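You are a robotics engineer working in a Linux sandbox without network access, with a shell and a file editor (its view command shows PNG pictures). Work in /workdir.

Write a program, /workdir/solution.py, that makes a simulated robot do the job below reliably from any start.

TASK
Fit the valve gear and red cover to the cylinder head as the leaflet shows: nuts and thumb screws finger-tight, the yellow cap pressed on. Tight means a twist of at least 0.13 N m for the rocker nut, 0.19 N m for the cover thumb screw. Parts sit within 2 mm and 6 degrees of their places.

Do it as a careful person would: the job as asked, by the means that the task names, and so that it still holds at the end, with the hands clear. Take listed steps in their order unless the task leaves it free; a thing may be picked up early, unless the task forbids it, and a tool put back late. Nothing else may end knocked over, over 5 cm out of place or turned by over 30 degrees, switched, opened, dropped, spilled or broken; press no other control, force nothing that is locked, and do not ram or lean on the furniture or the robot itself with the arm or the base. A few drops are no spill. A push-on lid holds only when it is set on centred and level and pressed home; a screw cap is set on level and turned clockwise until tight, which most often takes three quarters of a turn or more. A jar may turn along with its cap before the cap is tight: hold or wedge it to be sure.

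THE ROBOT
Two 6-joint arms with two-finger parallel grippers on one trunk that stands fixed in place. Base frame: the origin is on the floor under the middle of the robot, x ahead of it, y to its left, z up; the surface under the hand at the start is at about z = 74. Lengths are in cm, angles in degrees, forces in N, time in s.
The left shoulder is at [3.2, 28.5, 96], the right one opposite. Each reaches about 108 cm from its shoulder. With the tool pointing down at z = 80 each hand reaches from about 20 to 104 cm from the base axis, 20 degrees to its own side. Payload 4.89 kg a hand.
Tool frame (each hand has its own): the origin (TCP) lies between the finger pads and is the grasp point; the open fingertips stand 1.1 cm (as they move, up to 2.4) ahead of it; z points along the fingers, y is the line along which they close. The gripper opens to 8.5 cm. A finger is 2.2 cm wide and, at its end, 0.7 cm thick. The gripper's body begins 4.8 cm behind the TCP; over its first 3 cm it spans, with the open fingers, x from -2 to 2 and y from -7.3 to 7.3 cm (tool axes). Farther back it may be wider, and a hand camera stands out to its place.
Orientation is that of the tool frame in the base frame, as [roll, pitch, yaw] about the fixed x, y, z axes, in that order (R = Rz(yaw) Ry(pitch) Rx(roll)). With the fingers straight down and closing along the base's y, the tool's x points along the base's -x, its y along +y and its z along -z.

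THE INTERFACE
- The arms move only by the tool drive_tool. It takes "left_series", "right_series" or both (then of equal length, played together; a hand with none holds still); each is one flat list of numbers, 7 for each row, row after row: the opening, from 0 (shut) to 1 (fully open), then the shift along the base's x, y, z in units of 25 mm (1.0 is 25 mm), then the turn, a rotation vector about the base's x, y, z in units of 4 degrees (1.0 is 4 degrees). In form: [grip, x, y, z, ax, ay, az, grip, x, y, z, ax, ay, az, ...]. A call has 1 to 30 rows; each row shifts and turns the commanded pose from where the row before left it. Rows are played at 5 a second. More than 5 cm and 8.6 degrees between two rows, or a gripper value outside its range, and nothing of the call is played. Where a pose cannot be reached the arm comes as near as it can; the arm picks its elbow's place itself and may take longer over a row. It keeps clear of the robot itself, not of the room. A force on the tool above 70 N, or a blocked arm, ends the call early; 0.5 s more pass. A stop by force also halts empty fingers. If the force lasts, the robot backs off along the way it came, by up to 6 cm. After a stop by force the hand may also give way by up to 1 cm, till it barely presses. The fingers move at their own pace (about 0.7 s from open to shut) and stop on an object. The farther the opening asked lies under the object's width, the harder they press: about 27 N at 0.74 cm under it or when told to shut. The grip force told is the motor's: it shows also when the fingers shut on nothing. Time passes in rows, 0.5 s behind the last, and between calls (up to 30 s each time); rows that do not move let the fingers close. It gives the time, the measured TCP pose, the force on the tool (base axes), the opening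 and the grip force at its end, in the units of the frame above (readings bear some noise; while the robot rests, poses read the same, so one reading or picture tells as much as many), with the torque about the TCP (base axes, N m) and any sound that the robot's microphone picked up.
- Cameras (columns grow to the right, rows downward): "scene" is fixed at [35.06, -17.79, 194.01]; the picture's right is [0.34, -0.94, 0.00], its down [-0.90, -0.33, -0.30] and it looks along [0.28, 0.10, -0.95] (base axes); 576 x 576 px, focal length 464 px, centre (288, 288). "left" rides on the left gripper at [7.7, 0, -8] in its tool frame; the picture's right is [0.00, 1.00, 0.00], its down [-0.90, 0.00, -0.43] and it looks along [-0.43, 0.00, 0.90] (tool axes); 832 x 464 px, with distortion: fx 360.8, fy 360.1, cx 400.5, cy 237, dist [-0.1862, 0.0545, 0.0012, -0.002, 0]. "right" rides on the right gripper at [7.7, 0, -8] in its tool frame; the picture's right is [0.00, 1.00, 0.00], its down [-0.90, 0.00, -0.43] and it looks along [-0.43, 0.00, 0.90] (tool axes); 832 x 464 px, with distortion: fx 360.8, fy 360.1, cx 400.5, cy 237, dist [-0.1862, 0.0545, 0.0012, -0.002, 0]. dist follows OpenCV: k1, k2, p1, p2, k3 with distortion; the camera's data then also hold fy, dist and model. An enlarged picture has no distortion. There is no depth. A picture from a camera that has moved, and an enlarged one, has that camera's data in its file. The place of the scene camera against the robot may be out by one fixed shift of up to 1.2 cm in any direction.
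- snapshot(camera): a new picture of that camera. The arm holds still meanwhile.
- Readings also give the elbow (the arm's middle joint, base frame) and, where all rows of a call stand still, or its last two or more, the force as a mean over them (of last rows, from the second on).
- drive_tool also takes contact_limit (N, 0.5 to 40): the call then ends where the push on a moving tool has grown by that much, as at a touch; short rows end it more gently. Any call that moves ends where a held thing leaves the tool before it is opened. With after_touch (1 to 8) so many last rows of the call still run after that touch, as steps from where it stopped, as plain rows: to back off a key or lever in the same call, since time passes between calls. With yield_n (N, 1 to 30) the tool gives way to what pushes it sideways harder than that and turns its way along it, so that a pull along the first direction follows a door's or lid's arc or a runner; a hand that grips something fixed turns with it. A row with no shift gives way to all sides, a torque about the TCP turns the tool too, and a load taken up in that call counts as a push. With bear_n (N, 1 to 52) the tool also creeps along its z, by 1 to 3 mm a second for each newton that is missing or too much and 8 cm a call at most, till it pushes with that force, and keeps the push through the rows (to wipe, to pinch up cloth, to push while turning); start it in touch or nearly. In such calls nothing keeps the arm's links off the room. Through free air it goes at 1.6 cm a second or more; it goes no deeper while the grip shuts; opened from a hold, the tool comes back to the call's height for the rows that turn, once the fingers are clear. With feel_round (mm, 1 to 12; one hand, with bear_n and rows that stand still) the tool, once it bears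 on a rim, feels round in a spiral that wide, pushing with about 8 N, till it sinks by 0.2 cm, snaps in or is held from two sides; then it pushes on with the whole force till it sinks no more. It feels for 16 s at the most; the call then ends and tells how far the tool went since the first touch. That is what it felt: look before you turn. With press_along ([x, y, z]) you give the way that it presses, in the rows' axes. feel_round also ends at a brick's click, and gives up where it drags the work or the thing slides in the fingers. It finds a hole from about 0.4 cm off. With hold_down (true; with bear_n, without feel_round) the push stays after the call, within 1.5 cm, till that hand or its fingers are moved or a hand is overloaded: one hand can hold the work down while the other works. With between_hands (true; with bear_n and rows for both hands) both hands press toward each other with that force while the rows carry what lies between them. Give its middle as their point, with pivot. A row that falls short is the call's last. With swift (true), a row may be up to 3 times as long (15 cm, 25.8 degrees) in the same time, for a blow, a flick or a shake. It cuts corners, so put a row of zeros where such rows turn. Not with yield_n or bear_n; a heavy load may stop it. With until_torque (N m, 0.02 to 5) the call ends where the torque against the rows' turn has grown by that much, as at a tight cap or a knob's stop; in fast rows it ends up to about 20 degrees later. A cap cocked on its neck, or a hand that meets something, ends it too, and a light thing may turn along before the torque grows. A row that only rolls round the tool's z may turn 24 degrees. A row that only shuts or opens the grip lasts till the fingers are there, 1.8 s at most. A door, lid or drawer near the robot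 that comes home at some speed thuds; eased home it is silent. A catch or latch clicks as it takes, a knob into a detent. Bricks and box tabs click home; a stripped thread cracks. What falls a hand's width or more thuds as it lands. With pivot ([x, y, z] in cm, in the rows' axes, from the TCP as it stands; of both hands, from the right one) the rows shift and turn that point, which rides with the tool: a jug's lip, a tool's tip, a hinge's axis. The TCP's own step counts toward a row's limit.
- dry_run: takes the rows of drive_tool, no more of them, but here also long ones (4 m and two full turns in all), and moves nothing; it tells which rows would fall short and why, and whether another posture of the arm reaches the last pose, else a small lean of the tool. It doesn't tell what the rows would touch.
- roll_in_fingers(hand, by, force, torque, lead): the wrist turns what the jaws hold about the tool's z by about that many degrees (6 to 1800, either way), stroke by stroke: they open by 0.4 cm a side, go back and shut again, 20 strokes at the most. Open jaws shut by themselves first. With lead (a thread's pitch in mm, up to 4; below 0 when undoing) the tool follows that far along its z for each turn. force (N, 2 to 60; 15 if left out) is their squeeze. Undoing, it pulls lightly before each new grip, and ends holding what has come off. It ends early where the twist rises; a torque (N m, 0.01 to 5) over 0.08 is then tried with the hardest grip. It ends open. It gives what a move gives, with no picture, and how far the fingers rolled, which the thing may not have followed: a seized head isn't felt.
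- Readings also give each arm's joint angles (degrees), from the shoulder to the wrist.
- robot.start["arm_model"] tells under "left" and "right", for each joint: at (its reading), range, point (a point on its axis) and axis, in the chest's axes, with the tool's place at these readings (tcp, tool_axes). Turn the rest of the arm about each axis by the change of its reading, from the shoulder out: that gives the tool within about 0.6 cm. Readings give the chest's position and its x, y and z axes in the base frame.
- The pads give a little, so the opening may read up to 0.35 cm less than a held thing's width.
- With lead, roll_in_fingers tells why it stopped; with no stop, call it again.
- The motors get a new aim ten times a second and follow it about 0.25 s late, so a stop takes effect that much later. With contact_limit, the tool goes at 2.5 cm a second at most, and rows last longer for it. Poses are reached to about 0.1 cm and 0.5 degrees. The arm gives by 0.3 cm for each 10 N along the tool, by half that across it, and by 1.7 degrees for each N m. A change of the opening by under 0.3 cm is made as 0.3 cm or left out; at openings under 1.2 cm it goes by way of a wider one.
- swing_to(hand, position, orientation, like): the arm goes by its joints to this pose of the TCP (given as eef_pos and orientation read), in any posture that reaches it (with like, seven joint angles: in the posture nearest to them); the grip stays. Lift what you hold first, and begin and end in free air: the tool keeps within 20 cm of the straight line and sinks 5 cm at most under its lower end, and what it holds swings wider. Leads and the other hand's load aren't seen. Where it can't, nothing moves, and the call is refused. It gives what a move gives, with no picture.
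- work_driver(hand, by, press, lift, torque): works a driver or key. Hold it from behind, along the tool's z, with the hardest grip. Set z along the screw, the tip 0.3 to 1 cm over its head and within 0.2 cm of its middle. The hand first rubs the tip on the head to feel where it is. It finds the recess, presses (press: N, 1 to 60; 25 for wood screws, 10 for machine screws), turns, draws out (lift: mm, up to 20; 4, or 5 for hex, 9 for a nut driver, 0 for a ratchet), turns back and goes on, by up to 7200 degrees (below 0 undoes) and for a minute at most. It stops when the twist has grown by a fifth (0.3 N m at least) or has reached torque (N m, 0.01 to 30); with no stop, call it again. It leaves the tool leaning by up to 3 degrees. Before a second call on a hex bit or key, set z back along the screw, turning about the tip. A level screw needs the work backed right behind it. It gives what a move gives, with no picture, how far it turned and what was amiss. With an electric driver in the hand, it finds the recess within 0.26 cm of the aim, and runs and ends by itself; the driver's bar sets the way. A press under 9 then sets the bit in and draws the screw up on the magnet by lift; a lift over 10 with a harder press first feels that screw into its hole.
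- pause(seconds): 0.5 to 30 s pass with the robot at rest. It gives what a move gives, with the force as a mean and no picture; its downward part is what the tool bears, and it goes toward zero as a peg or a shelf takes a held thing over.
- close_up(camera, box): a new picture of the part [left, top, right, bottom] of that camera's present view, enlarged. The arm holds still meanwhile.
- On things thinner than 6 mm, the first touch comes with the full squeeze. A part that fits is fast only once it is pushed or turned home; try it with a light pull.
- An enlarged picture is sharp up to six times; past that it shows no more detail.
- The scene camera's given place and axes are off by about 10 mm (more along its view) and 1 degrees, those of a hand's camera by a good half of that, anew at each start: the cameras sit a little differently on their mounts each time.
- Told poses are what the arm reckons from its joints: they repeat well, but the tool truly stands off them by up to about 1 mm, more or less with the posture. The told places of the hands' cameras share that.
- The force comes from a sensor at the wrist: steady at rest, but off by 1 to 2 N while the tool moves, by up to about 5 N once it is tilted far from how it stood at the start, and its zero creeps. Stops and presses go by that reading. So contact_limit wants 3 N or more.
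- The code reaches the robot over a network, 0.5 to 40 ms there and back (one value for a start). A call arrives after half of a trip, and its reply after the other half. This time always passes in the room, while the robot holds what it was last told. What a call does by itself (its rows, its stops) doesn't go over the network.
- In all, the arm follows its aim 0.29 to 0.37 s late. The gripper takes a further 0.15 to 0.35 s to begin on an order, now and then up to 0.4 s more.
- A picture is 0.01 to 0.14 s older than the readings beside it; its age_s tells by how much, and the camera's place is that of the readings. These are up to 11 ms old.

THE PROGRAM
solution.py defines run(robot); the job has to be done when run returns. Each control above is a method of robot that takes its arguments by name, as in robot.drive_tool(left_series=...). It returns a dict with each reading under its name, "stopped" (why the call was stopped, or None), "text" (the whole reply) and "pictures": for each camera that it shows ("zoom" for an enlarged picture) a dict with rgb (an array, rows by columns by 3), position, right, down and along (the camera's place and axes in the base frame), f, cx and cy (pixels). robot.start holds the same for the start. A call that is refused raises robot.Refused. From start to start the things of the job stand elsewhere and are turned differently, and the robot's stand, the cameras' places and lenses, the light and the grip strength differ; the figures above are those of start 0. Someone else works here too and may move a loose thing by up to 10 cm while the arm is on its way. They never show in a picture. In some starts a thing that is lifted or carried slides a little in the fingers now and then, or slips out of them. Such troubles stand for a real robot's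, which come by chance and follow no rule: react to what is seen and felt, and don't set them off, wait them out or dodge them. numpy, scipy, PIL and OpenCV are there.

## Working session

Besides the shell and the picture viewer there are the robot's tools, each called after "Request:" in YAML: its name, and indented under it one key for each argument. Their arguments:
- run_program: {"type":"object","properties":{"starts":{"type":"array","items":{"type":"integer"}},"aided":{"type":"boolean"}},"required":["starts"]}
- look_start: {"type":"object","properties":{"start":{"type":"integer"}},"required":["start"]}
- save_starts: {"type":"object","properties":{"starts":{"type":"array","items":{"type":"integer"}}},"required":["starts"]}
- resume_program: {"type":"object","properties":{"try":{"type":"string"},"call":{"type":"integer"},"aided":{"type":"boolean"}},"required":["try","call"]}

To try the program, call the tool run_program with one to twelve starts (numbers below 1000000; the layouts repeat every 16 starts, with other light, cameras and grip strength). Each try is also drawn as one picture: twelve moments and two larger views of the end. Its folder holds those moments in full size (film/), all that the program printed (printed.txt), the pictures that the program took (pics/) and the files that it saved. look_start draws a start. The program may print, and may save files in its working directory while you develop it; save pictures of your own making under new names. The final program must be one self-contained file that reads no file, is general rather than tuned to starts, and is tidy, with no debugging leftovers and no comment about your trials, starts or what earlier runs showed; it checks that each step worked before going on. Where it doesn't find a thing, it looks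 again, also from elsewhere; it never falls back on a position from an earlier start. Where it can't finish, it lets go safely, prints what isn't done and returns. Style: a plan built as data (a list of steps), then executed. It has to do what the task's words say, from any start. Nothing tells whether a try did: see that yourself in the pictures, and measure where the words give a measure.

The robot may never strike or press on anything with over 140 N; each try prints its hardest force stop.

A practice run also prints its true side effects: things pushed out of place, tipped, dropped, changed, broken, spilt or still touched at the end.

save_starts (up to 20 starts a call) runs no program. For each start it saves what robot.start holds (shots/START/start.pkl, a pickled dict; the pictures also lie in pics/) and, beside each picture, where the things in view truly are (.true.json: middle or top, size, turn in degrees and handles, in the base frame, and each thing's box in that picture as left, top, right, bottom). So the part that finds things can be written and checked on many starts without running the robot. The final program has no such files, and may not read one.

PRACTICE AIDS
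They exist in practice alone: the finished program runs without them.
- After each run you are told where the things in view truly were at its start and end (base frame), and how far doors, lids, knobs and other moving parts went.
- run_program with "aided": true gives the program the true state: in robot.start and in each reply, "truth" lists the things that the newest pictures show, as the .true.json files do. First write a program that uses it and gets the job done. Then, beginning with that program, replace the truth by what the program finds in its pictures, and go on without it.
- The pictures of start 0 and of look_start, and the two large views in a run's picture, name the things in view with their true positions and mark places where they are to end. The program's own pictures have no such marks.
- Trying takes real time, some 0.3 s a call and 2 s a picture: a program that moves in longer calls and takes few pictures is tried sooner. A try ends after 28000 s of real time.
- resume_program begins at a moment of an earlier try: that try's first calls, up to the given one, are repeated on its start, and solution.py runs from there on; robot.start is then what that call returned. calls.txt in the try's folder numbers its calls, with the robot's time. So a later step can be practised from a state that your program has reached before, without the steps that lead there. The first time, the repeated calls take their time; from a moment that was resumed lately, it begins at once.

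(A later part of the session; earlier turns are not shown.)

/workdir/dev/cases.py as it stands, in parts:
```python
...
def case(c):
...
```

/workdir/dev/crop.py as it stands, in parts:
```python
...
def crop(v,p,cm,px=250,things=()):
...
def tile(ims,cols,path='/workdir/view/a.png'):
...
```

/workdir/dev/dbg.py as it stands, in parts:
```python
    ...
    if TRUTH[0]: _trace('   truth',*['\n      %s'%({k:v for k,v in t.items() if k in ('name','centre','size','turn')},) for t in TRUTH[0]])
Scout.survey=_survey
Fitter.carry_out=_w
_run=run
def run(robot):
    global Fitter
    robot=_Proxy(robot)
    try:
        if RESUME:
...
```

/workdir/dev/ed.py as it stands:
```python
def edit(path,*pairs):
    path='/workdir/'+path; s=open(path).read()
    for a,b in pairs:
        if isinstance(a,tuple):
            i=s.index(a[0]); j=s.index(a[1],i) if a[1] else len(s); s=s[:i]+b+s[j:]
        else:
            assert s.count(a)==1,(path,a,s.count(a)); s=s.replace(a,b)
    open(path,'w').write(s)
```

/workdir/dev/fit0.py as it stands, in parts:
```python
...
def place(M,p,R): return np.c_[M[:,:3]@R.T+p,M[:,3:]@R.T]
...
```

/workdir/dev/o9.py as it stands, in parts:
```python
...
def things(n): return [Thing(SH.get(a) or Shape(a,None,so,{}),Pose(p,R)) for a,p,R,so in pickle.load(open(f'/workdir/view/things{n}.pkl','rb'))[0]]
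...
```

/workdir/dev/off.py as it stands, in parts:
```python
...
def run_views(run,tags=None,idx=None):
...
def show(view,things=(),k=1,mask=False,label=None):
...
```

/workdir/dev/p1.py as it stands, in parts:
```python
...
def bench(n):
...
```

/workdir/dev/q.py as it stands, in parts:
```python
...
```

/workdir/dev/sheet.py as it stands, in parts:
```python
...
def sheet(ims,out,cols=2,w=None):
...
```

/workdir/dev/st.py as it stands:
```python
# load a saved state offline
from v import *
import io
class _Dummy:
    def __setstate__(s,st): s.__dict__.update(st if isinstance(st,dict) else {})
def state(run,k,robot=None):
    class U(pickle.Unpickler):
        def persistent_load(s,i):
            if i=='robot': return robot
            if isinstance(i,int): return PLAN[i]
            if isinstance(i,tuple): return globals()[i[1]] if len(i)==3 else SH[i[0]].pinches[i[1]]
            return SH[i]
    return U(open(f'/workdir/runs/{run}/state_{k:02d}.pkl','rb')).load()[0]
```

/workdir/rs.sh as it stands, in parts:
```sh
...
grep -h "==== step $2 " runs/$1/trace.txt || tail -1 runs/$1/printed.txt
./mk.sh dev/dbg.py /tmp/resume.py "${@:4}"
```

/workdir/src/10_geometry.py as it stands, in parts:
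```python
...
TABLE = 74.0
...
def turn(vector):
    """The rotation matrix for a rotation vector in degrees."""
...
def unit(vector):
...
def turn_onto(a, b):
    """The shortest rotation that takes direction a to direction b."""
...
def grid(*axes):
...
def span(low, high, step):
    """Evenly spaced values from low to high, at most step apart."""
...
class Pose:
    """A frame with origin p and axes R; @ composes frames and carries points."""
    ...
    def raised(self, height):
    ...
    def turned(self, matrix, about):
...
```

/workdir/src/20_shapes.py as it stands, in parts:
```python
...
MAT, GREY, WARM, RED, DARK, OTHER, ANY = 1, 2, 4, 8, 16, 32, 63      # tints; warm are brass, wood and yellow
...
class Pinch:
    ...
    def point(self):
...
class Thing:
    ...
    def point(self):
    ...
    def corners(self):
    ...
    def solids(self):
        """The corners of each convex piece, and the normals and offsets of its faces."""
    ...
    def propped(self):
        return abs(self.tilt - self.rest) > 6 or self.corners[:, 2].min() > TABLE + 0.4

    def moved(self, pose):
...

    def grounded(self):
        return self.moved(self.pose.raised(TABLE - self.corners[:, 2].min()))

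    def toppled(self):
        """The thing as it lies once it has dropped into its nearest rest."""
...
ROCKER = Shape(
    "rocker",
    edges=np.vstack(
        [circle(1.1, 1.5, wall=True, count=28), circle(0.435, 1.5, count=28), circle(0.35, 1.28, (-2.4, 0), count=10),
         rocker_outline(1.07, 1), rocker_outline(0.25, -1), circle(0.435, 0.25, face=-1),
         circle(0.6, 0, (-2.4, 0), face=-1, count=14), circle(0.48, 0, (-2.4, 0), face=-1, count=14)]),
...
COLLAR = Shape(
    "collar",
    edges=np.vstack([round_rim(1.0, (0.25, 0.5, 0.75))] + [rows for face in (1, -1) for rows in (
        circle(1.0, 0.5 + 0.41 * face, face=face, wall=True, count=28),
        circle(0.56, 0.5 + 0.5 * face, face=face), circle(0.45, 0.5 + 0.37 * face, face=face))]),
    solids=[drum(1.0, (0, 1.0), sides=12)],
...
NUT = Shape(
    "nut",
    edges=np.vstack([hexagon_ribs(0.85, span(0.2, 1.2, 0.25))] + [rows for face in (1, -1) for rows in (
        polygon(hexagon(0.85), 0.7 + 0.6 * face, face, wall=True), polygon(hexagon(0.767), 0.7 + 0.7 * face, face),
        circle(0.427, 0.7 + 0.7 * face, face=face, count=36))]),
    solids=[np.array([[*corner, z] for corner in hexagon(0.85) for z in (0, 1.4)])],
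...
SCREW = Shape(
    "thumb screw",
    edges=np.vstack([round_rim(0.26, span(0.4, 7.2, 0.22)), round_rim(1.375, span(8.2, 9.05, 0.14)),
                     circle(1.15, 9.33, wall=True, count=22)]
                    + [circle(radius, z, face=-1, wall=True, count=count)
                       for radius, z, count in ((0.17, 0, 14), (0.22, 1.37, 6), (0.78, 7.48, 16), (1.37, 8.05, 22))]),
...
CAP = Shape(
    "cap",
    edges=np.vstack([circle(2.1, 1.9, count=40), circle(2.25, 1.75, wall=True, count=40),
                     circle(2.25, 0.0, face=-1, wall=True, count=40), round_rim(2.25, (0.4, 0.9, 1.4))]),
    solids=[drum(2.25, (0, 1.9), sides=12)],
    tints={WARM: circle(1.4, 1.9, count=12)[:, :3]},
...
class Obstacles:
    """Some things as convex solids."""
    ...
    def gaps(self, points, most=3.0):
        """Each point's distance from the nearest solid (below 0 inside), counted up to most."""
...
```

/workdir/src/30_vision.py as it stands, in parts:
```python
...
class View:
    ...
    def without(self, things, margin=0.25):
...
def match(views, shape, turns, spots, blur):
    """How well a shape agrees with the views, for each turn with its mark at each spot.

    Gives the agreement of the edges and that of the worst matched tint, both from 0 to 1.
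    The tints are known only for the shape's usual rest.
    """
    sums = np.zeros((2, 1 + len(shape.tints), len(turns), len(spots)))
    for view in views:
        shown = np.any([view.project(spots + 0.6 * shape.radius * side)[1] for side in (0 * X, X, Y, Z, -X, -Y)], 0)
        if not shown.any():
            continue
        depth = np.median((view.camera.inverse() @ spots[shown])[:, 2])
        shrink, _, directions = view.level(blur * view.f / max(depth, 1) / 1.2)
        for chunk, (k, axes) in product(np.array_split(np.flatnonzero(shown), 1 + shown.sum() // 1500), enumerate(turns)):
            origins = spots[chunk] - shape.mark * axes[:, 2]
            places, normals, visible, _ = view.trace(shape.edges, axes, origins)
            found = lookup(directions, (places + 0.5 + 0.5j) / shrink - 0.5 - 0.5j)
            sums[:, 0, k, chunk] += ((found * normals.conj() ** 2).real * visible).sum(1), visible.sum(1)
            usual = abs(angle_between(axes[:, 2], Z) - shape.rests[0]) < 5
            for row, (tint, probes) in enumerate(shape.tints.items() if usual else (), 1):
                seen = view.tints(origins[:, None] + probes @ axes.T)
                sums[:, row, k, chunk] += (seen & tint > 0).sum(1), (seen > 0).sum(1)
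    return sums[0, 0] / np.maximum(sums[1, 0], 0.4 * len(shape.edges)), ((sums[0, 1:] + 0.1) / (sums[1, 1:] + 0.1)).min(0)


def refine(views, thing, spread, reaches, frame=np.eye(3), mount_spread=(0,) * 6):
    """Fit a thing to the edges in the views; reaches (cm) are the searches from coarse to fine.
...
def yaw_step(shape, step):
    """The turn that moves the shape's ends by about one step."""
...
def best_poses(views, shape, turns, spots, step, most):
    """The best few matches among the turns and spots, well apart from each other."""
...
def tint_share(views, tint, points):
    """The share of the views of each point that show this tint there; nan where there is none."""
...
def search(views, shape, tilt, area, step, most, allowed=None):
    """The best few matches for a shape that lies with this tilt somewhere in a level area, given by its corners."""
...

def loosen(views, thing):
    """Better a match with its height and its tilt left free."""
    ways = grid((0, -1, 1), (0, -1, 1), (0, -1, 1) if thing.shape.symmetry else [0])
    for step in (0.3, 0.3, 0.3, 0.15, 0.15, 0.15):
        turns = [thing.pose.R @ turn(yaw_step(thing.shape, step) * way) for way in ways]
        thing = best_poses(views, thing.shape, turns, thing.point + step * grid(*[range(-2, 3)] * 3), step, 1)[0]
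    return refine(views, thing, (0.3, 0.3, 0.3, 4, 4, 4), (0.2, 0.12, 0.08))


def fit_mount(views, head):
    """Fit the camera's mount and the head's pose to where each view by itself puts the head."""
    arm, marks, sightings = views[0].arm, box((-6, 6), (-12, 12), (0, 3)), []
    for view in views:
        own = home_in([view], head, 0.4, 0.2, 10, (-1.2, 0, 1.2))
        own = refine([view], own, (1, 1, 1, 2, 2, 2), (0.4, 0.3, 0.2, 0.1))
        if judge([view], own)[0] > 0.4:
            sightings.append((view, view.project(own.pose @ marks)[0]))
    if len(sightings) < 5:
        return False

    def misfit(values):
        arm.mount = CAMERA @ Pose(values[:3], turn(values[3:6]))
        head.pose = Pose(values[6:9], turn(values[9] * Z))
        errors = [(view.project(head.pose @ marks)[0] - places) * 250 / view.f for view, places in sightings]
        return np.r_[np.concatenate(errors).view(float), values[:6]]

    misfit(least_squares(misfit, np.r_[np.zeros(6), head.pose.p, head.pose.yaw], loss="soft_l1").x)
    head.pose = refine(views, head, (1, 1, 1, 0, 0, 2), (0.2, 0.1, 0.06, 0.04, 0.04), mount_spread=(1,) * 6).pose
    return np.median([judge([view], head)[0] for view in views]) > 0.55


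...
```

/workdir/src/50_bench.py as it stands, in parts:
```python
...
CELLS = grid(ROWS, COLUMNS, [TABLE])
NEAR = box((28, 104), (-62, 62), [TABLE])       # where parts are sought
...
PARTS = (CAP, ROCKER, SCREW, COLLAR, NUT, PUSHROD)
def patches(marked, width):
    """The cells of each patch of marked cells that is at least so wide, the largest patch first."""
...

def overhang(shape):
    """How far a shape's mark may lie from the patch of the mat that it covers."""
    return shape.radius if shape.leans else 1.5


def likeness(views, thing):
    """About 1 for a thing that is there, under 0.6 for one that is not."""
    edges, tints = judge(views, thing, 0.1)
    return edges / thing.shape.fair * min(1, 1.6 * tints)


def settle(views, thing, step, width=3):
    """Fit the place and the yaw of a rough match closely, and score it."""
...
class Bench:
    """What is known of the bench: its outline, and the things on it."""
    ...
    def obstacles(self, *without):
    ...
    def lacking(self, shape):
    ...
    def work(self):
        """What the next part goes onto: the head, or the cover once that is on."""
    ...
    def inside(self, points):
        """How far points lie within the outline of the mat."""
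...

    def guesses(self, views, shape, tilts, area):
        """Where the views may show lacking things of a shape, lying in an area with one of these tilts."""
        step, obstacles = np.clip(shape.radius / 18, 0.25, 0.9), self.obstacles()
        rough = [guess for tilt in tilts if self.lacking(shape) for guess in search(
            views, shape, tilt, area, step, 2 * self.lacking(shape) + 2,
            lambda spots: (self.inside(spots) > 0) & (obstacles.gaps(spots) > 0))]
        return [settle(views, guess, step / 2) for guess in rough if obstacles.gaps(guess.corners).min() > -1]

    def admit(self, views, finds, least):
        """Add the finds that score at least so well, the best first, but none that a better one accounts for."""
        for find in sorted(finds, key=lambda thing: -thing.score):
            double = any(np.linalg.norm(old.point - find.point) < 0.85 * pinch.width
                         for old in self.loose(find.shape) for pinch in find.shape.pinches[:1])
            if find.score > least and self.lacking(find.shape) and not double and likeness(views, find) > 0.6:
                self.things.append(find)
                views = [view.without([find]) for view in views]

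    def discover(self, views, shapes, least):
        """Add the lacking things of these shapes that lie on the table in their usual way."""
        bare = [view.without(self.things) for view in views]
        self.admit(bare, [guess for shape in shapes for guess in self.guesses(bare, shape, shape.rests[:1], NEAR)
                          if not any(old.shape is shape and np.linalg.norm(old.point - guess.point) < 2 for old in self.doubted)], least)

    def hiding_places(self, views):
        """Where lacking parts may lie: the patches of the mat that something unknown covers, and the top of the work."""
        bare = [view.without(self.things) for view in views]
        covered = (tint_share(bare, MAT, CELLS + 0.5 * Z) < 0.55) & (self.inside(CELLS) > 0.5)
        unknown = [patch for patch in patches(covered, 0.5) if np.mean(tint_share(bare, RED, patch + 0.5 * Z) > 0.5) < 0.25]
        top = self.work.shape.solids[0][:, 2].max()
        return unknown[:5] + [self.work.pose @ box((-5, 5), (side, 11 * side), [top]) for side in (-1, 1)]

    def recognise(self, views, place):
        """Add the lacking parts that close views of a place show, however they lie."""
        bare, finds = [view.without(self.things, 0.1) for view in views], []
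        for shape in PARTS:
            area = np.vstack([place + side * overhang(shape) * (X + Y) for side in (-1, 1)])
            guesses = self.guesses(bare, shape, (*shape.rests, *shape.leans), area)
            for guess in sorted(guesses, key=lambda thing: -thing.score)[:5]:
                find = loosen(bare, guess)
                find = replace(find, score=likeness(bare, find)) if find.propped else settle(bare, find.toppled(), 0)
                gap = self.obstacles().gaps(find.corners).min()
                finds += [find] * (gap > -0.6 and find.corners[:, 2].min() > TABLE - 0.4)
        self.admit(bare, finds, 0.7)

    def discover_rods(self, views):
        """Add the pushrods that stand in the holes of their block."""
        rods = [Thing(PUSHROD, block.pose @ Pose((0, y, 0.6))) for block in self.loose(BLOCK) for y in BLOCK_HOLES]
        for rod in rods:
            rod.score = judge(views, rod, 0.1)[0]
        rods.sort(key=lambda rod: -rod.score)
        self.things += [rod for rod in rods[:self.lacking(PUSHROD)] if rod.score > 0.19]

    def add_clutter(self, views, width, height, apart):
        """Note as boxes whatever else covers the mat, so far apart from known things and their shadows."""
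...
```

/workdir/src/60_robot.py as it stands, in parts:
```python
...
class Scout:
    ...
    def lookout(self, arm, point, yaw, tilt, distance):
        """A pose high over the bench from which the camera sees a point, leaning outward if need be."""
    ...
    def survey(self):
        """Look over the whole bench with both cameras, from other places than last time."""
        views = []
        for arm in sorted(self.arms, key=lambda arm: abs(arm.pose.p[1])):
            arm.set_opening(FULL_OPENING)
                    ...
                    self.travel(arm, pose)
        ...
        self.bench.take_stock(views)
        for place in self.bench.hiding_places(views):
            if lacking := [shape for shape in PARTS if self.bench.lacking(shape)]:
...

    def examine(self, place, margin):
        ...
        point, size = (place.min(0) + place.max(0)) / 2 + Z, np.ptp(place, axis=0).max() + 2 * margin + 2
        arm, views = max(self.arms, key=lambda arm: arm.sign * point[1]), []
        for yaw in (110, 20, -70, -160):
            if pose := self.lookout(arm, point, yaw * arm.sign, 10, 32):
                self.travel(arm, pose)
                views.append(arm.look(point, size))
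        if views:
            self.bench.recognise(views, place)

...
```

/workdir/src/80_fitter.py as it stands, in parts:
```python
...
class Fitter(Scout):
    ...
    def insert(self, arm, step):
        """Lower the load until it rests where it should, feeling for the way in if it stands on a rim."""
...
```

```bash
cd /workdir/dev; python - <<'E'
from ed import edit
edit('src/50_bench.py',
(("                find = replace(find, score","        self.admit(bare, finds, 0.7)"),
'''                if self.obstacles().gaps(find.corners).min() > -0.6 and find.corners[:, 2].min() > TABLE - 0.4:
                    finds.append(replace(find, score=likeness(bare, find)) if find.propped else settle(bare, find.toppled(), 0))
'''))
E
export OMP_NUM_THREADS=1 OPENBLAS_NUM_THREADS=1; (timeout 560 python q.py 49 53 53b 56 > /tmp/a1.txt 2>&1 &); timeout 560 python q.py 59 59b 51 61 > /tmp/a2.txt 2>&1; sleep 15; cat /tmp/a1.txt /tmp/a2.txt
```

```text
49 16 lacks ['nut'] [(array([ 42.2, -26.3]), 36), (array([ 75. , -68.1]), 24), (array([ 52.2, -43.9]), 12), (array([ 61.9, -38.4]), 4)] 19s 1s
     4 [('nut', array([ 42.04, -26.74,  74.85]), 'tilt 90 score 0.73')] 4s
53 16 lacks ['nut'] [(array([66. , -2.7]), 71), (array([ 52.6, -62. ]), 56), (array([ 65.6, -11.5]), 28), (array([ 52.9, -40.6]), 8), (array([ 54. , -40.6]), 6)] 19s 1s
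     6 [('nut', array([65.99, -2.9 , 74.83]), 'tilt 84 score 0.92')] 5s
53b 12 lacks ['nut'] [(array([66.2, -2.6]), 49), (array([ 70.6, -68.4]), 12), (array([ 65.7, -11.2]), 11), (array([ 59.5, -40.4]), 10), (array([ 63.1, -40.1]), 4)] 17s 1s
     6 [('nut', array([64.34, -2.45, 76.32]), 'tilt 97 score 0.88')] 4s
56 12 lacks ['thumb screw'] [(array([107.9, -67.3]), 205), (array([ 81. , -64.2]), 75), (array([ 65. , -25.6]), 10), (array([58. , -1.1]), 6)] 30s 1s
     1 [('thumb screw', array([107.83, -61.15,  80.87]), 'tilt 37 score 1.00')] 4s
59 16 lacks ['rocker', 'thumb screw', 'thumb screw'] [(array([55.6, 10.6]), 410), (array([86.3, -4.1]), 162), (array([ 86.4, -63.5]), 52)] 39s 1s
     6 [('rocker', array([55.86,  9.35, 74.77]), 'tilt 167 score 0.83')] 128s
     6 [('thumb screw', array([87.95, -3.07, 75.47]), 'tilt 82 score 1.02'), ('thumb screw', array([ 91.04, -17.99,  79.58]), 'tilt 51 score 0.75')] 89s
59b 12 lacks ['rocker', 'thumb screw'] [(array([56.5, 10.4]), 305), (array([52.9, 11.6]), 89), (array([ 86., -63.]), 20), (array([78.6,  9.6]), 4)] 23s 0s
     6 [('rocker', array([55.82,  9.36, 74.86]), 'tilt 166 score 0.84')] 133s
     6 [('thumb screw', array([52.3 , 11.34, 75.47]), 'tilt 82 score 0.93')] 64s
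51 12 lacks ['rocker', 'thumb screw'] [(array([100.5, -67.3]), 922), (array([39.8, 17.3]), 275), (array([37.5, 21.2]), 94), (array([ 44.5, -29. ]), 17), (array([ 66.1, -25.9]), 12)] 24s 1s
     1 [('thumb screw', array([103.54, -61.01,  80.88]), 'tilt 39 score 0.83')] 17s
     3 [('rocker', array([40.09, 17.07, 74.85]), 'tilt 0 score 0.85')] 16s
```

```bash
cd /workdir/dev; python - <<'E'
from ed import edit
edit('src/20_shapes.py',("        return abs(self.tilt - self.rest) > 6 or self.corners[:, 2].min() > TABLE + 0.4","        return np.abs(self.corners - self.toppled().corners).max() > 0.35"))
edit('src/50_bench.py',
(("        unknown = [patch for","    def recognise"),
'''        unknown = [patch for patch in patches(covered, 0.5) if np.abs(patch[:, 1]).max() < NEAR[:, 1].max() - 3
                   and np.mean(tint_share(bare, RED, patch + 0.5 * Z) > 0.5) < 0.25]
        top = self.work.shape.solids[0][:, 2].max()
        return unknown[:5] + [self.work.pose @ grid(span(-6, 6, 1), side * span(0, 11, 1), [top]) for side in (-1, 1)]

'''),
('''                if self.obstacles().gaps(find.corners).min() > -0.6 and find.corners[:, 2].min() > TABLE - 0.4:
''','''                if (abs(find.corners[:, 2].min() - place[0, 2]) < 0.5 and Obstacles([find]).gaps(place + 0.5 * Z).min() < 0.8
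                        and self.obstacles().gaps(find.corners).min() > -0.6):
'''),
('''            for guess in sorted(guesses, key=lambda thing: -thing.score)[:5]:
''','''            guesses = [guess for guess in guesses if Obstacles([guess]).gaps(place + 0.5 * Z).min() < 1.2]
            for guess in sorted(guesses, key=lambda thing: -thing.score)[:5]:
'''))
edit('src/60_robot.py',("        if views:\n            self.bench.recognise","        if len(views) > 1:\n            self.bench.recognise"))
E
cat > /tmp/u.py <<'E'
UNTIL=0
E
cd ..; python - <<'E'
import sys; sys.path.insert(0,'dev')
from ed import edit
edit('dev/dbg.py',("Scout.survey=_survey\n",'''Scout.survey=_survey
_rc=Bench.recognise
def _recognise(self,views,place):
    n=len(self.things); _rc(self,views,place)
    print('<exam v%d %s'%(NV[0],place.mean(0).round()),*['%s %s tilt %.0f %.2f'%(t.shape.name,t.point.round(1),t.tilt,t.score) for t in self.things[n:]],end='> ')
Bench.recognise=_recognise
'''))
E
./mk.sh dev/dbg.py /tmp/u.py
```

```text
ok
```

Request:
run_program:
  starts: [51,56,61]
  aided: true

```text
start 51: the program ran to its end; ended at 239 s after 133 calls; force stops 0; side effects: none; picture: runs/024_start51/film.png
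truly, at the start (base frame, cm): pushrod middle [63.2, 38.1, 78.2], turned -78.0 degrees; rocker arm middle [44.4, 7.7, 74.7], turned 78.0 degrees; pivot collar middle [68.2, 5.8, 74.5], turned -74.0 degrees; pushrod middle [64.0, 34.2, 78.2], turned -78.0 degrees; rocker arm middle [39.6, 16.9, 74.7], turned 103.0 degrees; pivot collar middle [52.1, 34.4, 74.5], turned 105.0 degrees; pushrod middle [64.9, 30.3, 78.2], turned -78.0 degrees; rocker arm middle [76.8, 35.0, 74.7], turned 108.0 degrees; pivot collar middle [46.5, 2.3, 74.5], turned -151.0 degrees; pushrod middle [65.7, 26.3, 78.2], turned -78.0 degrees; rocker arm middle [39.0, -0.1, 74.7], turned 75.0 degrees; pivot collar middle [55.4, 24.8, 74.5], turned 29.0 degrees; rocker cover middle [58.7, -31.9, 78.9], turned -3.0 degrees; rocker nut middle [49.1, -21.2, 74.7], turned -89.0 degrees; rocker nut middle [41.5, -9.2, 74.7], turned 158.0 degrees; rocker nut middle [44.6, -16.5, 74.7], turned 51.0 degrees
truly, at the end (base frame, cm): pushrod middle [63.2, 38.1, 78.2], turned -78.0 degrees; rocker arm middle [44.4, 7.7, 74.7], turned 78.0 degrees; pivot collar middle [68.2, 5.8, 74.5], turned -74.0 degrees; pushrod middle [64.0, 34.2, 78.2], turned -78.0 degrees; rocker arm middle [39.6, 16.9, 74.7], turned 103.0 degrees; pivot collar middle [52.1, 34.4, 74.5], turned 105.0 degrees; pushrod middle [64.9, 30.3, 78.2], turned -78.0 degrees; rocker arm middle [76.8, 35.0, 74.7], turned 108.0 degrees; pivot collar middle [46.5, 2.3, 74.5], turned -151.0 degrees; pushrod middle [65.7, 26.3, 78.2], turned -78.0 degrees; rocker arm middle [39.0, -0.1, 74.7], turned 75.0 degrees; pivot collar middle [55.4, 24.8, 74.5], turned 29.0 degrees; rocker cover middle [58.7, -31.9, 78.9], turned -3.0 degrees; rocker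 nut middle [49.1, -21.2, 74.7], turned -89.0 degrees; rocker nut middle [41.5, -9.2, 74.7], turned 158.0 degrees; rocker nut middle [44.6, -16.5, 74.7], turned 51.0 degrees
<exam v44 [37. 21. 74.] thumb screw [37.2 20.9 75.5] tilt 95 1.00> (survey c133 v44 lacks ) stopped for debugging at call 133

start 56: the program ran to its end; ended at 357 s after 154 calls; force stops 0; side effects: none; picture: runs/024_start56/film.png
truly, at the start (base frame, cm): pushrod middle [75.8, 34.8, 78.2], turned -84.0 degrees; rocker arm middle [81.6, 3.8, 74.7], turned 166.0 degrees; pivot collar middle [53.3, 4.6, 74.5], turned -126.0 degrees; pushrod middle [76.2, 30.9, 78.2], turned -84.0 degrees; rocker arm middle [50.1, -8.8, 74.7], turned 138.0 degrees; pivot collar middle [67.7, 22.3, 74.5], turned 91.0 degrees; pushrod middle [76.6, 26.9, 78.2], turned -84.0 degrees; rocker arm middle [60.0, 24.3, 74.7], turned 37.0 degrees; pivot collar middle [90.6, 37.7, 74.5], turned 160.0 degrees; pushrod middle [77.0, 22.9, 78.2], turned -84.0 degrees; rocker arm middle [49.3, 25.8, 74.7], turned 119.0 degrees; pivot collar middle [61.9, 34.4, 74.5], turned 68.0 degrees; rocker cover middle [78.7, -39.2, 78.9], turned 107.0 degrees; rocker nut middle [62.6, -46.2, 74.7], turned 145.0 degrees; rocker nut middle [56.6, -49.0, 74.7], turned 77.0 degrees; rocker nut middle [52.1, -22.7, 74.7], turned -72.0 degrees
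truly, at the end (base frame, cm): pushrod middle [75.8, 34.8, 78.2], turned -84.0 degrees; rocker arm middle [81.6, 3.8, 74.7], turned 166.0 degrees; pivot collar middle [53.3, 4.6, 74.5], turned -126.0 degrees; pushrod middle [76.2, 30.9, 78.2], turned -84.0 degrees; rocker arm middle [50.1, -8.8, 74.7], turned 138.0 degrees; pivot collar middle [67.7, 22.3, 74.5], turned 91.0 degrees; pushrod middle [76.6, 26.9, 78.2], turned -84.0 degrees; rocker arm middle [60.0, 24.3, 74.7], turned 37.0 degrees; pivot collar middle [90.6, 37.7, 74.5], turned 160.0 degrees; pushrod middle [77.0, 22.9, 78.2], turned -84.0 degrees; rocker arm middle [49.3, 25.8, 74.7], turned 119.0 degrees; pivot collar middle [61.9, 34.4, 74.5], turned 68.0 degrees; rocker cover middle [78.7, -39.2, 78.9], turned 107.0 degrees; rocker nut middle [62.6, -46.2, 74.7], turned 145.0 degrees; rocker nut middle [56.6, -49.0, 74.7], turned 77.0 degrees; rocker nut middle [52.1, -22.7, 74.7], turned -72.0 degrees
<exam v43 [ 65. -26.  74.]> <exam v47 [58. -1. 74.]> <exam v51 [67. -9. 80.] thumb screw [61.7 -2.6 82. ] tilt 74 0.79> (survey c154 v51 lacks ) stopped for debugging at call 154

start 61: the program ran to its end; ended at 254 s after 138 calls; force stops 0; side effects: none; picture: runs/024_start61/film.png
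truly, at the start (base frame, cm): pushrod middle [78.0, 31.0, 78.2], turned -90.0 degrees; rocker arm middle [64.9, 30.4, 74.7], turned 112.0 degrees; pivot collar middle [53.9, 20.9, 74.5], turned -173.0 degrees; pushrod middle [78.0, 27.0, 78.2], turned -90.0 degrees; rocker arm middle [53.0, 1.3, 74.7], turned -175.0 degrees; pivot collar middle [65.0, 24.6, 74.5], turned -57.0 degrees; pushrod middle [78.0, 23.0, 78.2], turned -90.0 degrees; rocker arm middle [88.3, 21.2, 74.7], turned -132.0 degrees; pivot collar middle [47.1, 7.8, 74.5], turned 149.0 degrees; pushrod middle [78.0, 19.0, 78.2], turned -90.0 degrees; rocker arm middle [59.4, 14.2, 74.7], turned 99.0 degrees; pivot collar middle [54.5, -11.5, 74.5], turned 151.0 degrees; rocker cover middle [78.7, -47.7, 78.9], turned -165.0 degrees; rocker nut middle [88.4, -30.5, 74.7], turned 52.0 degrees; rocker nut middle [56.4, -20.1, 74.7], turned -110.0 degrees; rocker nut middle [55.5, -41.9, 74.7], turned -140.0 degrees
truly, at the end (base frame, cm): pushrod middle [78.0, 31.0, 78.2], turned -90.0 degrees; rocker arm middle [64.9, 30.4, 74.7], turned 112.0 degrees; pivot collar middle [53.9, 20.9, 74.5], turned -173.0 degrees; pushrod middle [78.0, 27.0, 78.2], turned -90.0 degrees; rocker arm middle [53.0, 1.3, 74.7], turned -175.0 degrees; pivot collar middle [65.0, 24.6, 74.5], turned -57.0 degrees; pushrod middle [78.0, 23.0, 78.2], turned -90.0 degrees; rocker arm middle [88.3, 21.2, 74.7], turned -132.0 degrees; pivot collar middle [47.1, 7.8, 74.5], turned 149.0 degrees; pushrod middle [78.0, 19.0, 78.2], turned -90.0 degrees; rocker arm middle [59.4, 14.2, 74.7], turned 99.0 degrees; pivot collar middle [54.5, -11.5, 74.5], turned 151.0 degrees; rocker cover middle [78.7, -47.7, 78.9], turned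 -165.0 degrees; rocker nut middle [88.4, -30.5, 74.7], turned 52.0 degrees; rocker nut middle [56.4, -20.1, 74.7], turned -110.0 degrees; rocker nut middle [55.5, -41.9, 74.7], turned -140.0 degrees
<exam v43 [79. -3. 74.] thumb screw [77.8 -5.7 75.5] tilt 82 1.06> (survey c138 v43 lacks ) stopped for debugging at call 138
```

```bash
cd /workdir/dev; python v.py 024_start56 44-51 crop raw c4
```

```text
(no output)
```

View /workdir/view/a.png

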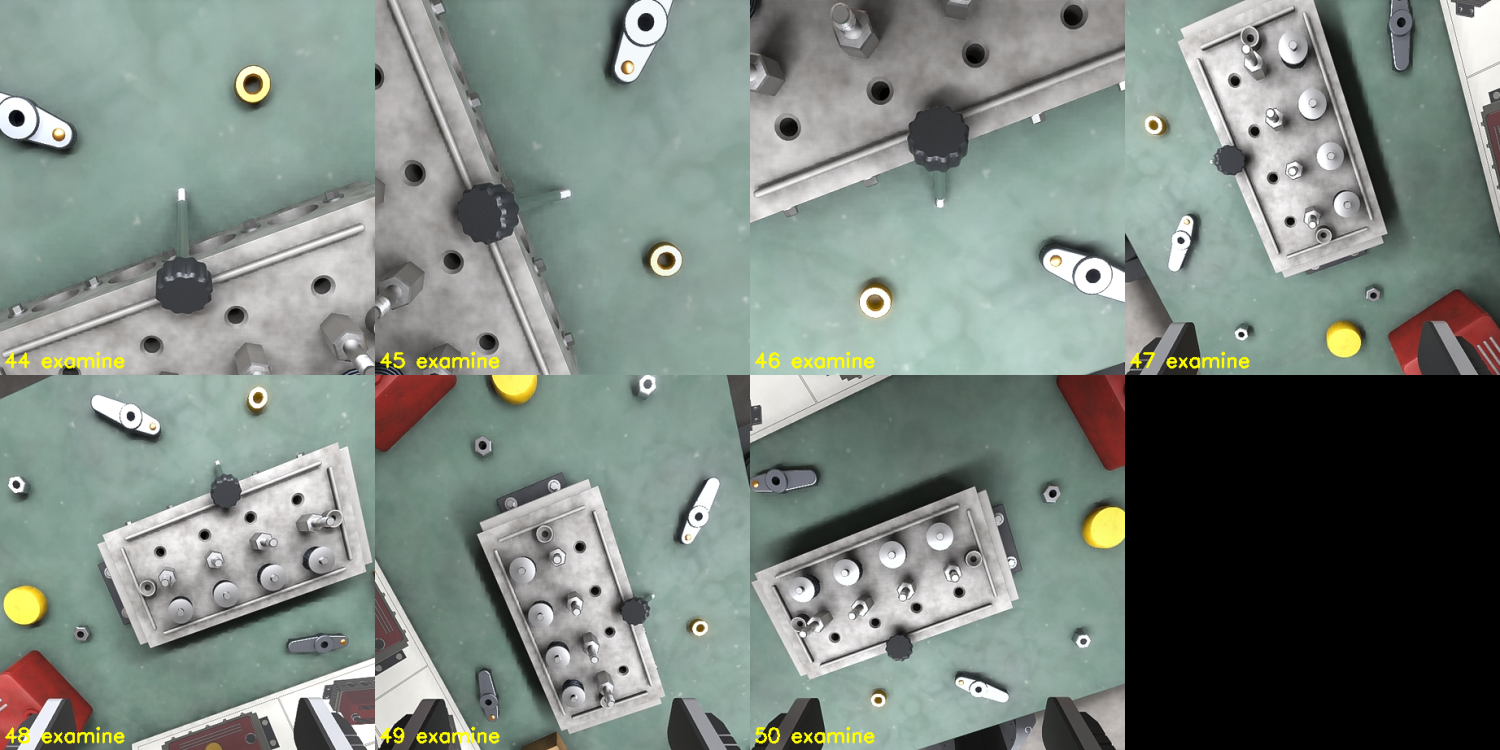

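```bash
cd /workdir/dev; cat > q.py <<'E'
from cases import *
run='024_start56'; f=state(run,0); B=f.bench; bad=B.things[[k for k,t in enumerate(B.things) if t.shape is SCREW][-1]]; B.things.remove(bad)
for idx,place in ((range(43,47),grid([57.75,58,58.25],[-1.25,-1],[TABLE])),(range(47,51),B.work.pose@grid(span(-6,6,1),-span(0,11,1),[0]))):
    V=run_views(run,idx=idx); bare=[v.without(B.things,.1) for v in V]; shape=SCREW
    area=np.vstack([place+side*overhang(shape)*(X+Y) for side in(-1,1)])
    G=B.guesses(bare,shape,(*shape.rests,*shape.leans),area)
    for g in sorted(G,key=lambda t:-t.score)[:6]:
        l=loosen(bare,g); print(g.point,'%.0f %.2f gap %.1f'%(g.tilt,g.score,Obstacles([g]).gaps(place+.5*Z).min()),'->',l.point,l.pose.p,'%.0f %.2f pen %.2f'%(l.tilt,likeness(bare,l),B.obstacles().gaps(l.corners).min()))
    print()
E
export OMP_NUM_THREADS=1 OPENBLAS_NUM_THREADS=1; python q.py
```

```text
[ 51.38 -10.02  81.99] 25 0.80 gap 3.0 -> [51.7  -9.45 81.63] [52.8  -7.   73.36] 18 0.82 pen -0.03
[51.99 -9.24 82.43] 16 0.78 gap 3.0 -> [51.72 -9.46 81.54] [52.88 -6.89 73.31] 19 0.83 pen -0.03
[ 50.45 -10.59  81.35] 34 0.69 gap 3.0 -> [ 50.82 -10.35  81.1 ] [53.   -6.77 73.47] 29 0.81 pen -0.05
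[54.22 -5.64 75.5 ] 104 0.59 gap 3.0 -> [54.47 -5.98 74.98] [ 48.33 -12.08  75.86] 96 0.60 pen -0.12
[53.98 -7.56 78.44] 61 0.56 gap 3.0 -> [53.63 -7.97 77.56] [ 48.21 -12.54  72.52] 55 0.59 pen 0.33
[51.81 -7.58 80.53] 43 0.55 gap 3.0 -> [51.35 -8.24 79.01] [ 47.91 -13.05  72.62] 43 0.63 pen 0.03

[ 62.27 -14.24  81.23] 82 0.86 gap -0.4 -> [ 62.24 -14.26  80.92] [62.02 -5.68 79.49] 81 0.90 pen -0.51
[62.07 -2.8  81.23] 82 0.85 gap -0.4 -> [61.71 -2.63 81.96] [62.21  5.72 79.58] 74 0.79 pen -0.41
[62.28 -3.21 84.19] 61 0.80 gap 2.4 -> [61.97 -2.9  83.25] [62.13  5.   79.59] 65 0.84 pen -0.39
[62.09 -3.04 81.17] 93 0.80 gap -0.4 -> [62.09 -2.32 79.92] [62.19  6.34 80.73] 95 0.91 pen -1.27
[61.92 -2.86 82.97] 70 0.79 gap 1.2 -> [61.92 -2.86 83.03] [62.13  5.15 79.64] 67 0.84 pen -0.35
[70.88 -6.24 81.23] 82 0.78 gap -0.4 -> [70.9  -6.22 81.03] [73.45  1.93 79.38] 79 0.92 pen -0.86
```

```bash
cd /workdir/dev; python - <<'E'
from ed import edit
edit('src/30_vision.py',("    return sums[0, 0] / np.maximum(sums[1, 0], 0.4 * len(shape.edges)), ((","""    expected = 0.4 * len(shape.edges) * max(1, sum(view.close for view in views))
    return sums[0, 0] / np.maximum(sums[1, 0], expected), (("""))
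edit('src/50_bench.py',
(("    def hiding_places","    def discover_rods"),
'''    def hiding_places(self, views):
        """Where which parts may lie: any where something unknown covers the mat, compact ones on top of the work."""
        bare = [view.without(self.things) for view in views]
        covered = (tint_share(bare, MAT, CELLS + 0.5 * Z) < 0.55) & (self.inside(CELLS) > 0.5)
        unknown = [patch for patch in patches(covered, 0.5) if np.abs(patch[:, 1]).max() < NEAR[:, 1].max() - 3
                   and np.mean(tint_share(bare, RED, patch + 0.5 * Z) > 0.5) < 0.25]
        top = self.work.shape.solids[0][:, 2].max()
        halves = [self.work.pose @ grid(span(-6, 6, 1), side * span(0, 11, 1), [top]) for side in (-1, 1)]
        return [(patch, PARTS) for patch in unknown[:5]] + [(half, (CAP, ROCKER, COLLAR, NUT)) for half in halves]

    def recognise(self, views, place, shapes):
        """Add the lacking parts that close views of a place show, however they lie."""
        def lies_there(thing, slack):
            return (abs(thing.corners[:, 2].min() - place[0, 2]) < slack and Obstacles([thing]).gaps(place + 0.5 * Z).min() < 2 * slack
                    and self.obstacles().gaps(np.vstack([thing.corners, thing.point])).min() > -slack)

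        bare, finds = [view.without(self.things, 0.1) for view in views], []
        for shape in shapes:
            area = np.vstack([place + side * overhang(shape) * (X + Y) for side in (-1, 1)])
            guesses = [guess for guess in self.guesses(bare, shape, (*shape.rests, *shape.leans), area) if lies_there(guess, 0.9)]
            for guess in sorted(guesses, key=lambda thing: -thing.score)[:5]:
                if lies_there(find := loosen(bare, guess), 0.55):
                    finds.append(replace(find, score=likeness(bare, find)) if find.propped else settle(bare, find.toppled(), 0))
        self.admit(bare, finds, 0.7)

'''))
edit('src/60_robot.py',(("        for place in self.bench.hiding_places","        arm, views = max("),
'''        for place, shapes in self.bench.hiding_places(views):
            if lacking := list(filter(self.bench.lacking, shapes)):
                self.examine(place, lacking)
        self.bench.add_clutter(views, 0.75, 2, 3)

    def examine(self, place, shapes):
        """Look closely at a place from all sides, for parts that have tumbled or lean on something."""
        point, size = (place.min(0) + place.max(0)) / 2 + Z, np.ptp(place, axis=0).max() + 2 * max(map(overhang, shapes)) + 2
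'''),("self.bench.recognise(views, place)","self.bench.recognise(views, place, shapes)"))
edit('dev/dbg.py',("def _recognise(self,views,place):","def _recognise(self,views,place,shapes):"),("_rc(self,views,place)","_rc(self,views,place,shapes)"))
E
sed -i 's/^for idx,place in (\(.*\)),(range(47,51).*$/for idx,place in (\1),):/' q.py; export OMP_NUM_THREADS=1 OPENBLAS_NUM_THREADS=1; python q.py
```

```text
[ 51.38 -10.02  81.99] 25 0.80 gap 3.0 -> [51.7  -9.45 81.63] [52.8  -7.   73.36] 18 0.82 pen -0.03
[51.99 -9.24 82.43] 16 0.78 gap 3.0 -> [51.72 -9.46 81.54] [52.88 -6.89 73.31] 19 0.83 pen -0.03
[ 50.45 -10.59  81.35] 34 0.69 gap 3.0 -> [ 50.82 -10.35  81.1 ] [53.   -6.77 73.47] 29 0.81 pen -0.05
[51.49 -8.95 82.43] 16 0.68 gap 3.0 -> [51.48 -9.66 81.22] [52.82 -6.93 73.07] 20 0.83 pen -0.07
[ 52.17 -10.15  81.99] 25 0.65 gap 3.0 -> [51.63 -9.55 81.5 ] [52.9  -6.88 73.32] 20 0.83 pen -0.04
[54.62 -5.82 75.41] 93 0.64 gap 3.0 -> [54.6  -5.8  75.36] [ 48.48 -11.99  75.53] 91 0.60 pen -0.16
```

```bash
cd /workdir/dev; cat >> q.py <<'E'
g=max(G,key=lambda t:t.score); t=Thing(SCREW,Pose((58,-1.1,74.1),turn_onto(Z,unit(np.array([3.7,-1.5,7.9]))))); t=loosen(bare,t); print(t.point,t.pose.p,t.tilt,likeness(bare,t),B.obstacles().gaps(t.corners).min(),B.obstacles().gaps(t.point[None]))
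sheet([show(v,[g,t],mask=True) for v in bare],'/workdir/view/a.png',2)
E
export OMP_NUM_THREADS=1 OPENBLAS_NUM_THREADS=1; python q.py | tail -1
```

```text
[61.38 -2.51 81.1 ] [58.51 -1.12 73.01] 21.535254107484484 0.5749036942607323 -0.11721603303553962 [1.34]
```

View /workdir/view/a.png

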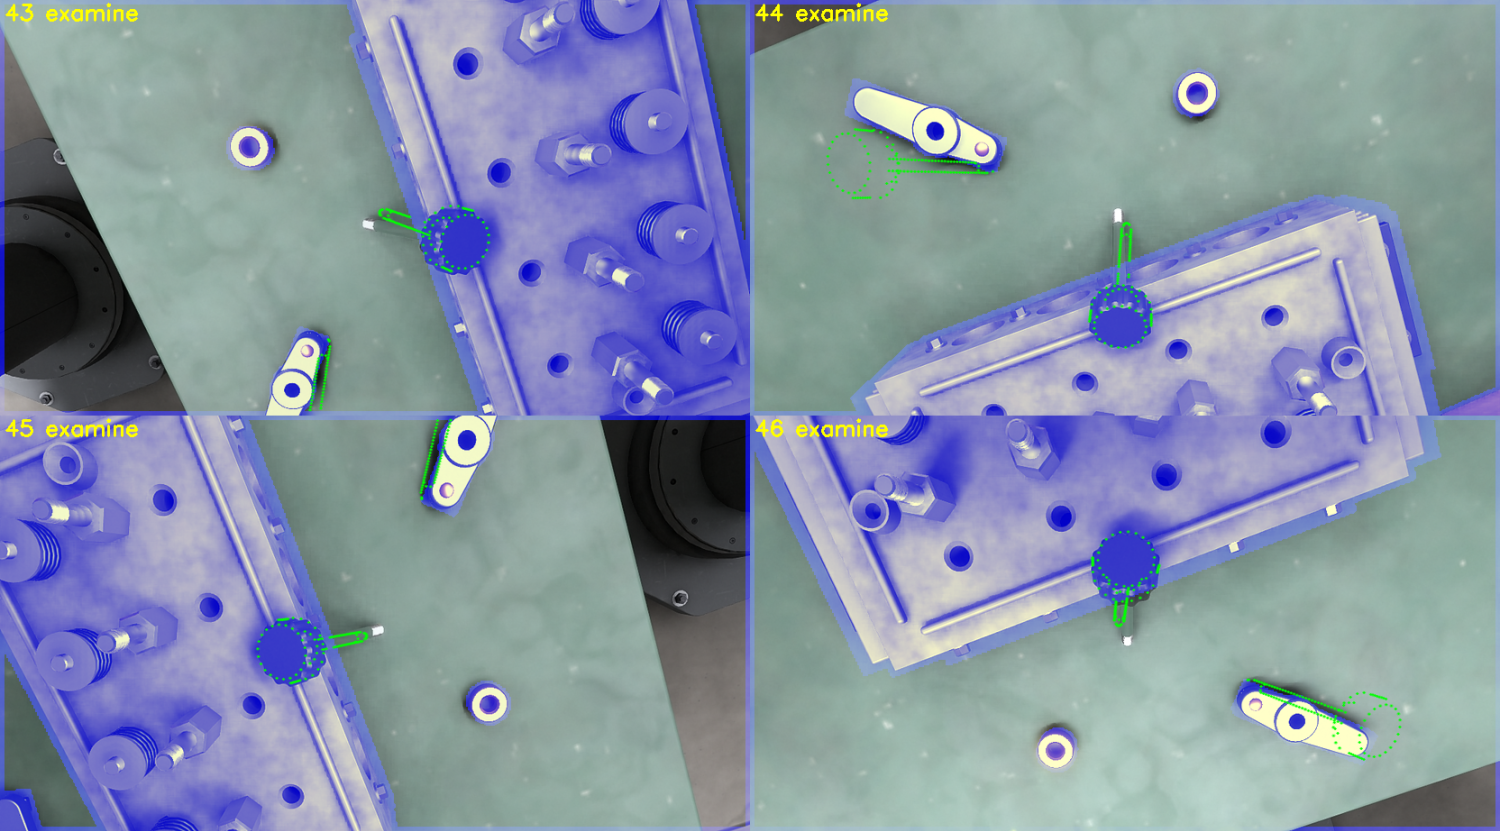

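```bash
cd /workdir/dev; python - <<'E'
from ed import edit
edit('src/20_shapes.py',('''    def grounded(self):
        return self.moved(self.pose.raised(TABLE - self.corners[:, 2].min()))''','''    def grounded(self, floor=TABLE):
        return self.moved(self.pose.raised(floor - self.corners[:, 2].min()))'''))
edit('src/30_vision.py',(("def loosen","def fit_mount"),
'''def loosen(views, thing, floor):
    """Better the match of a thing that touches a floor, with its tilt left free."""
    ways = grid((0, -1, 1), (0, -1, 1), (0, -1, 1) if thing.shape.symmetry else [0])
    for step in (0.3, 0.3, 0.3, 0.15, 0.15, 0.15):
        turns = [turn(thing.pose.R @ way * yaw_step(thing.shape, step)) for way in ways]
        tipped = [thing.moved(thing.pose.turned(tipping, thing.point)).grounded(floor) for tipping in turns]
        offsets = step * grid(range(-2, 3), range(-2, 3), [0])
        thing = max((best_poses(views, thing.shape, [each.pose.R], each.point + offsets, step, 1)[0] for each in tipped),
                    key=lambda each: each.score)
    return refine(views, thing, (0.2, 0.2, 0.05, 2, 2, 2), (0.2, 0.12, 0.08))


'''))
edit('src/50_bench.py',
(("def overhang","def likeness"),""),
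(("    def guesses(self","    def admit"),
'''    def guesses(self, views, shape, tilt, area):
        """Where the views may show lacking things of a shape with this tilt; one that leans is sought by its foot."""
        model = replace(shape, mark=0.3) if tilt in shape.leans and tilt < 90 else shape
        step, obstacles = np.clip(shape.radius / 18, 0.25, 0.9), self.obstacles()
        rough = search(views, model, tilt, area, step, 2 * self.lacking(shape) + 2,
                       lambda spots: (self.inside(spots) > 0) & (obstacles.gaps(spots) > 0))
        return [settle(views, replace(guess, shape=shape), step / 2) for guess in rough if obstacles.gaps(guess.corners).min() > -1]

'''),
('''        self.admit(bare, [guess for shape in shapes for guess in self.guesses(bare, shape, shape.rests[:1], NEAR)
''','''        self.admit(bare, [guess for shape in filter(self.lacking, shapes) for guess in self.guesses(bare, shape, shape.rests[0], NEAR)
'''),
(("        def lies_there","    def discover_rods"),
'''        bare, finds = [view.without(self.things, 0.1) for view in views], []
        area = np.vstack([place + side * (X + Y) for side in (-1.2, 1.2)])
        for shape in shapes:
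            guesses = [guess for tilt in (*shape.rests, *shape.leans) for guess in self.guesses(bare, shape, tilt, area)]
            for guess in sorted(guesses, key=lambda thing: -thing.score)[:5]:
                find = loosen(bare, guess, place[0, 2])
                if Obstacles([find]).gaps(place + 0.5 * Z).min() < 1 and self.obstacles().gaps(find.corners).min() > -0.55:
                    finds.append(replace(find, score=likeness(bare, find)) if find.propped else settle(bare, find.toppled(), 0))
        self.admit(bare, finds, 0.7)

'''))
edit('src/60_robot.py',("        point, size = (place.min(0) + place.max(0)) / 2 + Z, np.ptp(place, axis=0).max() + 2 * max(map(overhang, shapes)) + 2\n",
"""        point = (place.min(0) + place.max(0)) / 2 + Z
        size = max(np.ptp(place, axis=0).max() + 5, *(2.2 * shape.radius for shape in shapes))
"""),("self.lookout(arm, point, yaw * arm.sign, 10, 32)","self.lookout(arm, point, yaw * arm.sign, -4, 32)"))
E
cat > q.py <<'E'
from cases import *
run='024_start56'; f=state(run,0); B=f.bench; bad=B.things[[k for k,t in enumerate(B.things) if t.shape is SCREW][-1]]; B.things.remove(bad)
V=run_views(run,idx=range(43,47)); t0=time.time(); B.recognise(V,grid([57.75,58,58.25],[-1.25,-1],[TABLE]),[SCREW]); t=B.things[-1]; print(t.shape.name,t.point,t.pose.p,t.tilt,t.score,time.time()-t0)
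tile([crop(v,t.middle,12,350,[t]) for v in V],4)
E
export OMP_NUM_THREADS=1 OPENBLAS_NUM_THREADS=1; python q.py
```

```text
clutter [ 53.25 -62.75  74.  ] [ 53.25 -62.75  74.  ] 0.0 0.0 6.762639284133911Traceback (most recent call last):
  File "/workdir/dev/q.py", line 4, in <module>
    tile([crop(v,t.middle,12,350,[t]) for v in V],4)
    ~~~~^^^^^^^^^^^^^^^^^^^^^^^^^^^^^^^^^^^^^^^^^^^^
  File "/workdir/dev/crop.py", line 12, in tile
    ims=[i for i in ims if i is not None]; ims+=[ims[0]*0]*(-len(ims)%cols)
                                                 ~~~^^^
IndexError: list index out of range
```

```bash
cd /workdir/dev; cat > q.py <<'E'
from cases import *
run='024_start56'; f=state(run,0); B=f.bench; bad=B.things[[k for k,t in enumerate(B.things) if t.shape is SCREW][-1]]; B.things.remove(bad)
V=run_views(run,idx=range(43,47)); place=grid([57.75,58,58.25],[-1.25,-1],[TABLE]); bare=[v.without(B.things,.1) for v in V]; shape=SCREW
area = np.vstack([place + side * (X + Y) for side in (-1.2, 1.2)])
G=[g for tilt in (*shape.rests,*shape.leans) for g in B.guesses(bare,shape,tilt,area)]; L=[]
for g in sorted(G,key=lambda t:-t.score)[:5]:
    l=loosen(bare,g,TABLE); L.append(l); print(g.point,g.pose.p,'%.0f %.2f'%(g.tilt,g.score),'->',l.point,l.pose.p,'%.0f %.2f pen %.2f'%(l.tilt,likeness(bare,l),B.obstacles().gaps(l.corners).min()))
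tile([crop(v,L[0].middle,8,370,L[:1]) for v in V],4)
E
export OMP_NUM_THREADS=1 OPENBLAS_NUM_THREADS=1; python q.py
```

```text
[61.29 -2.49 81.35] [56.97 -0.26 74.14] 34 0.46 -> [61.28 -2.48 81.02] [56.55 -0.05 74.14] 38 0.44 pen -0.17
[55.24 -3.71 75.5 ] [ 50.56 -10.73  77.6 ] 104 0.38 -> [54.5  -5.67 75.45] [ 48.75 -12.09  76.6 ] 98 0.62 pen 0.35
[55.61 -3.23 75.41] [ 50.63 -10.35  75.87] 93 0.37 -> [54.54 -5.63 75.43] [ 48.77 -12.11  76.08] 94 0.63 pen 0.09
[61.25 -2.55 81.99] [59.35  0.6  74.11] 25 0.35 -> [61.13 -2.55 81.97] [60.51  1.12 74.11] 25 0.73 pen -0.55
[60.34  3.74 82.43] [60.37  1.34 74.07] 16 0.34 -> [60.16  3.62 82.47] [60.76  1.42 74.07] 15 0.36 pen -0.37
```

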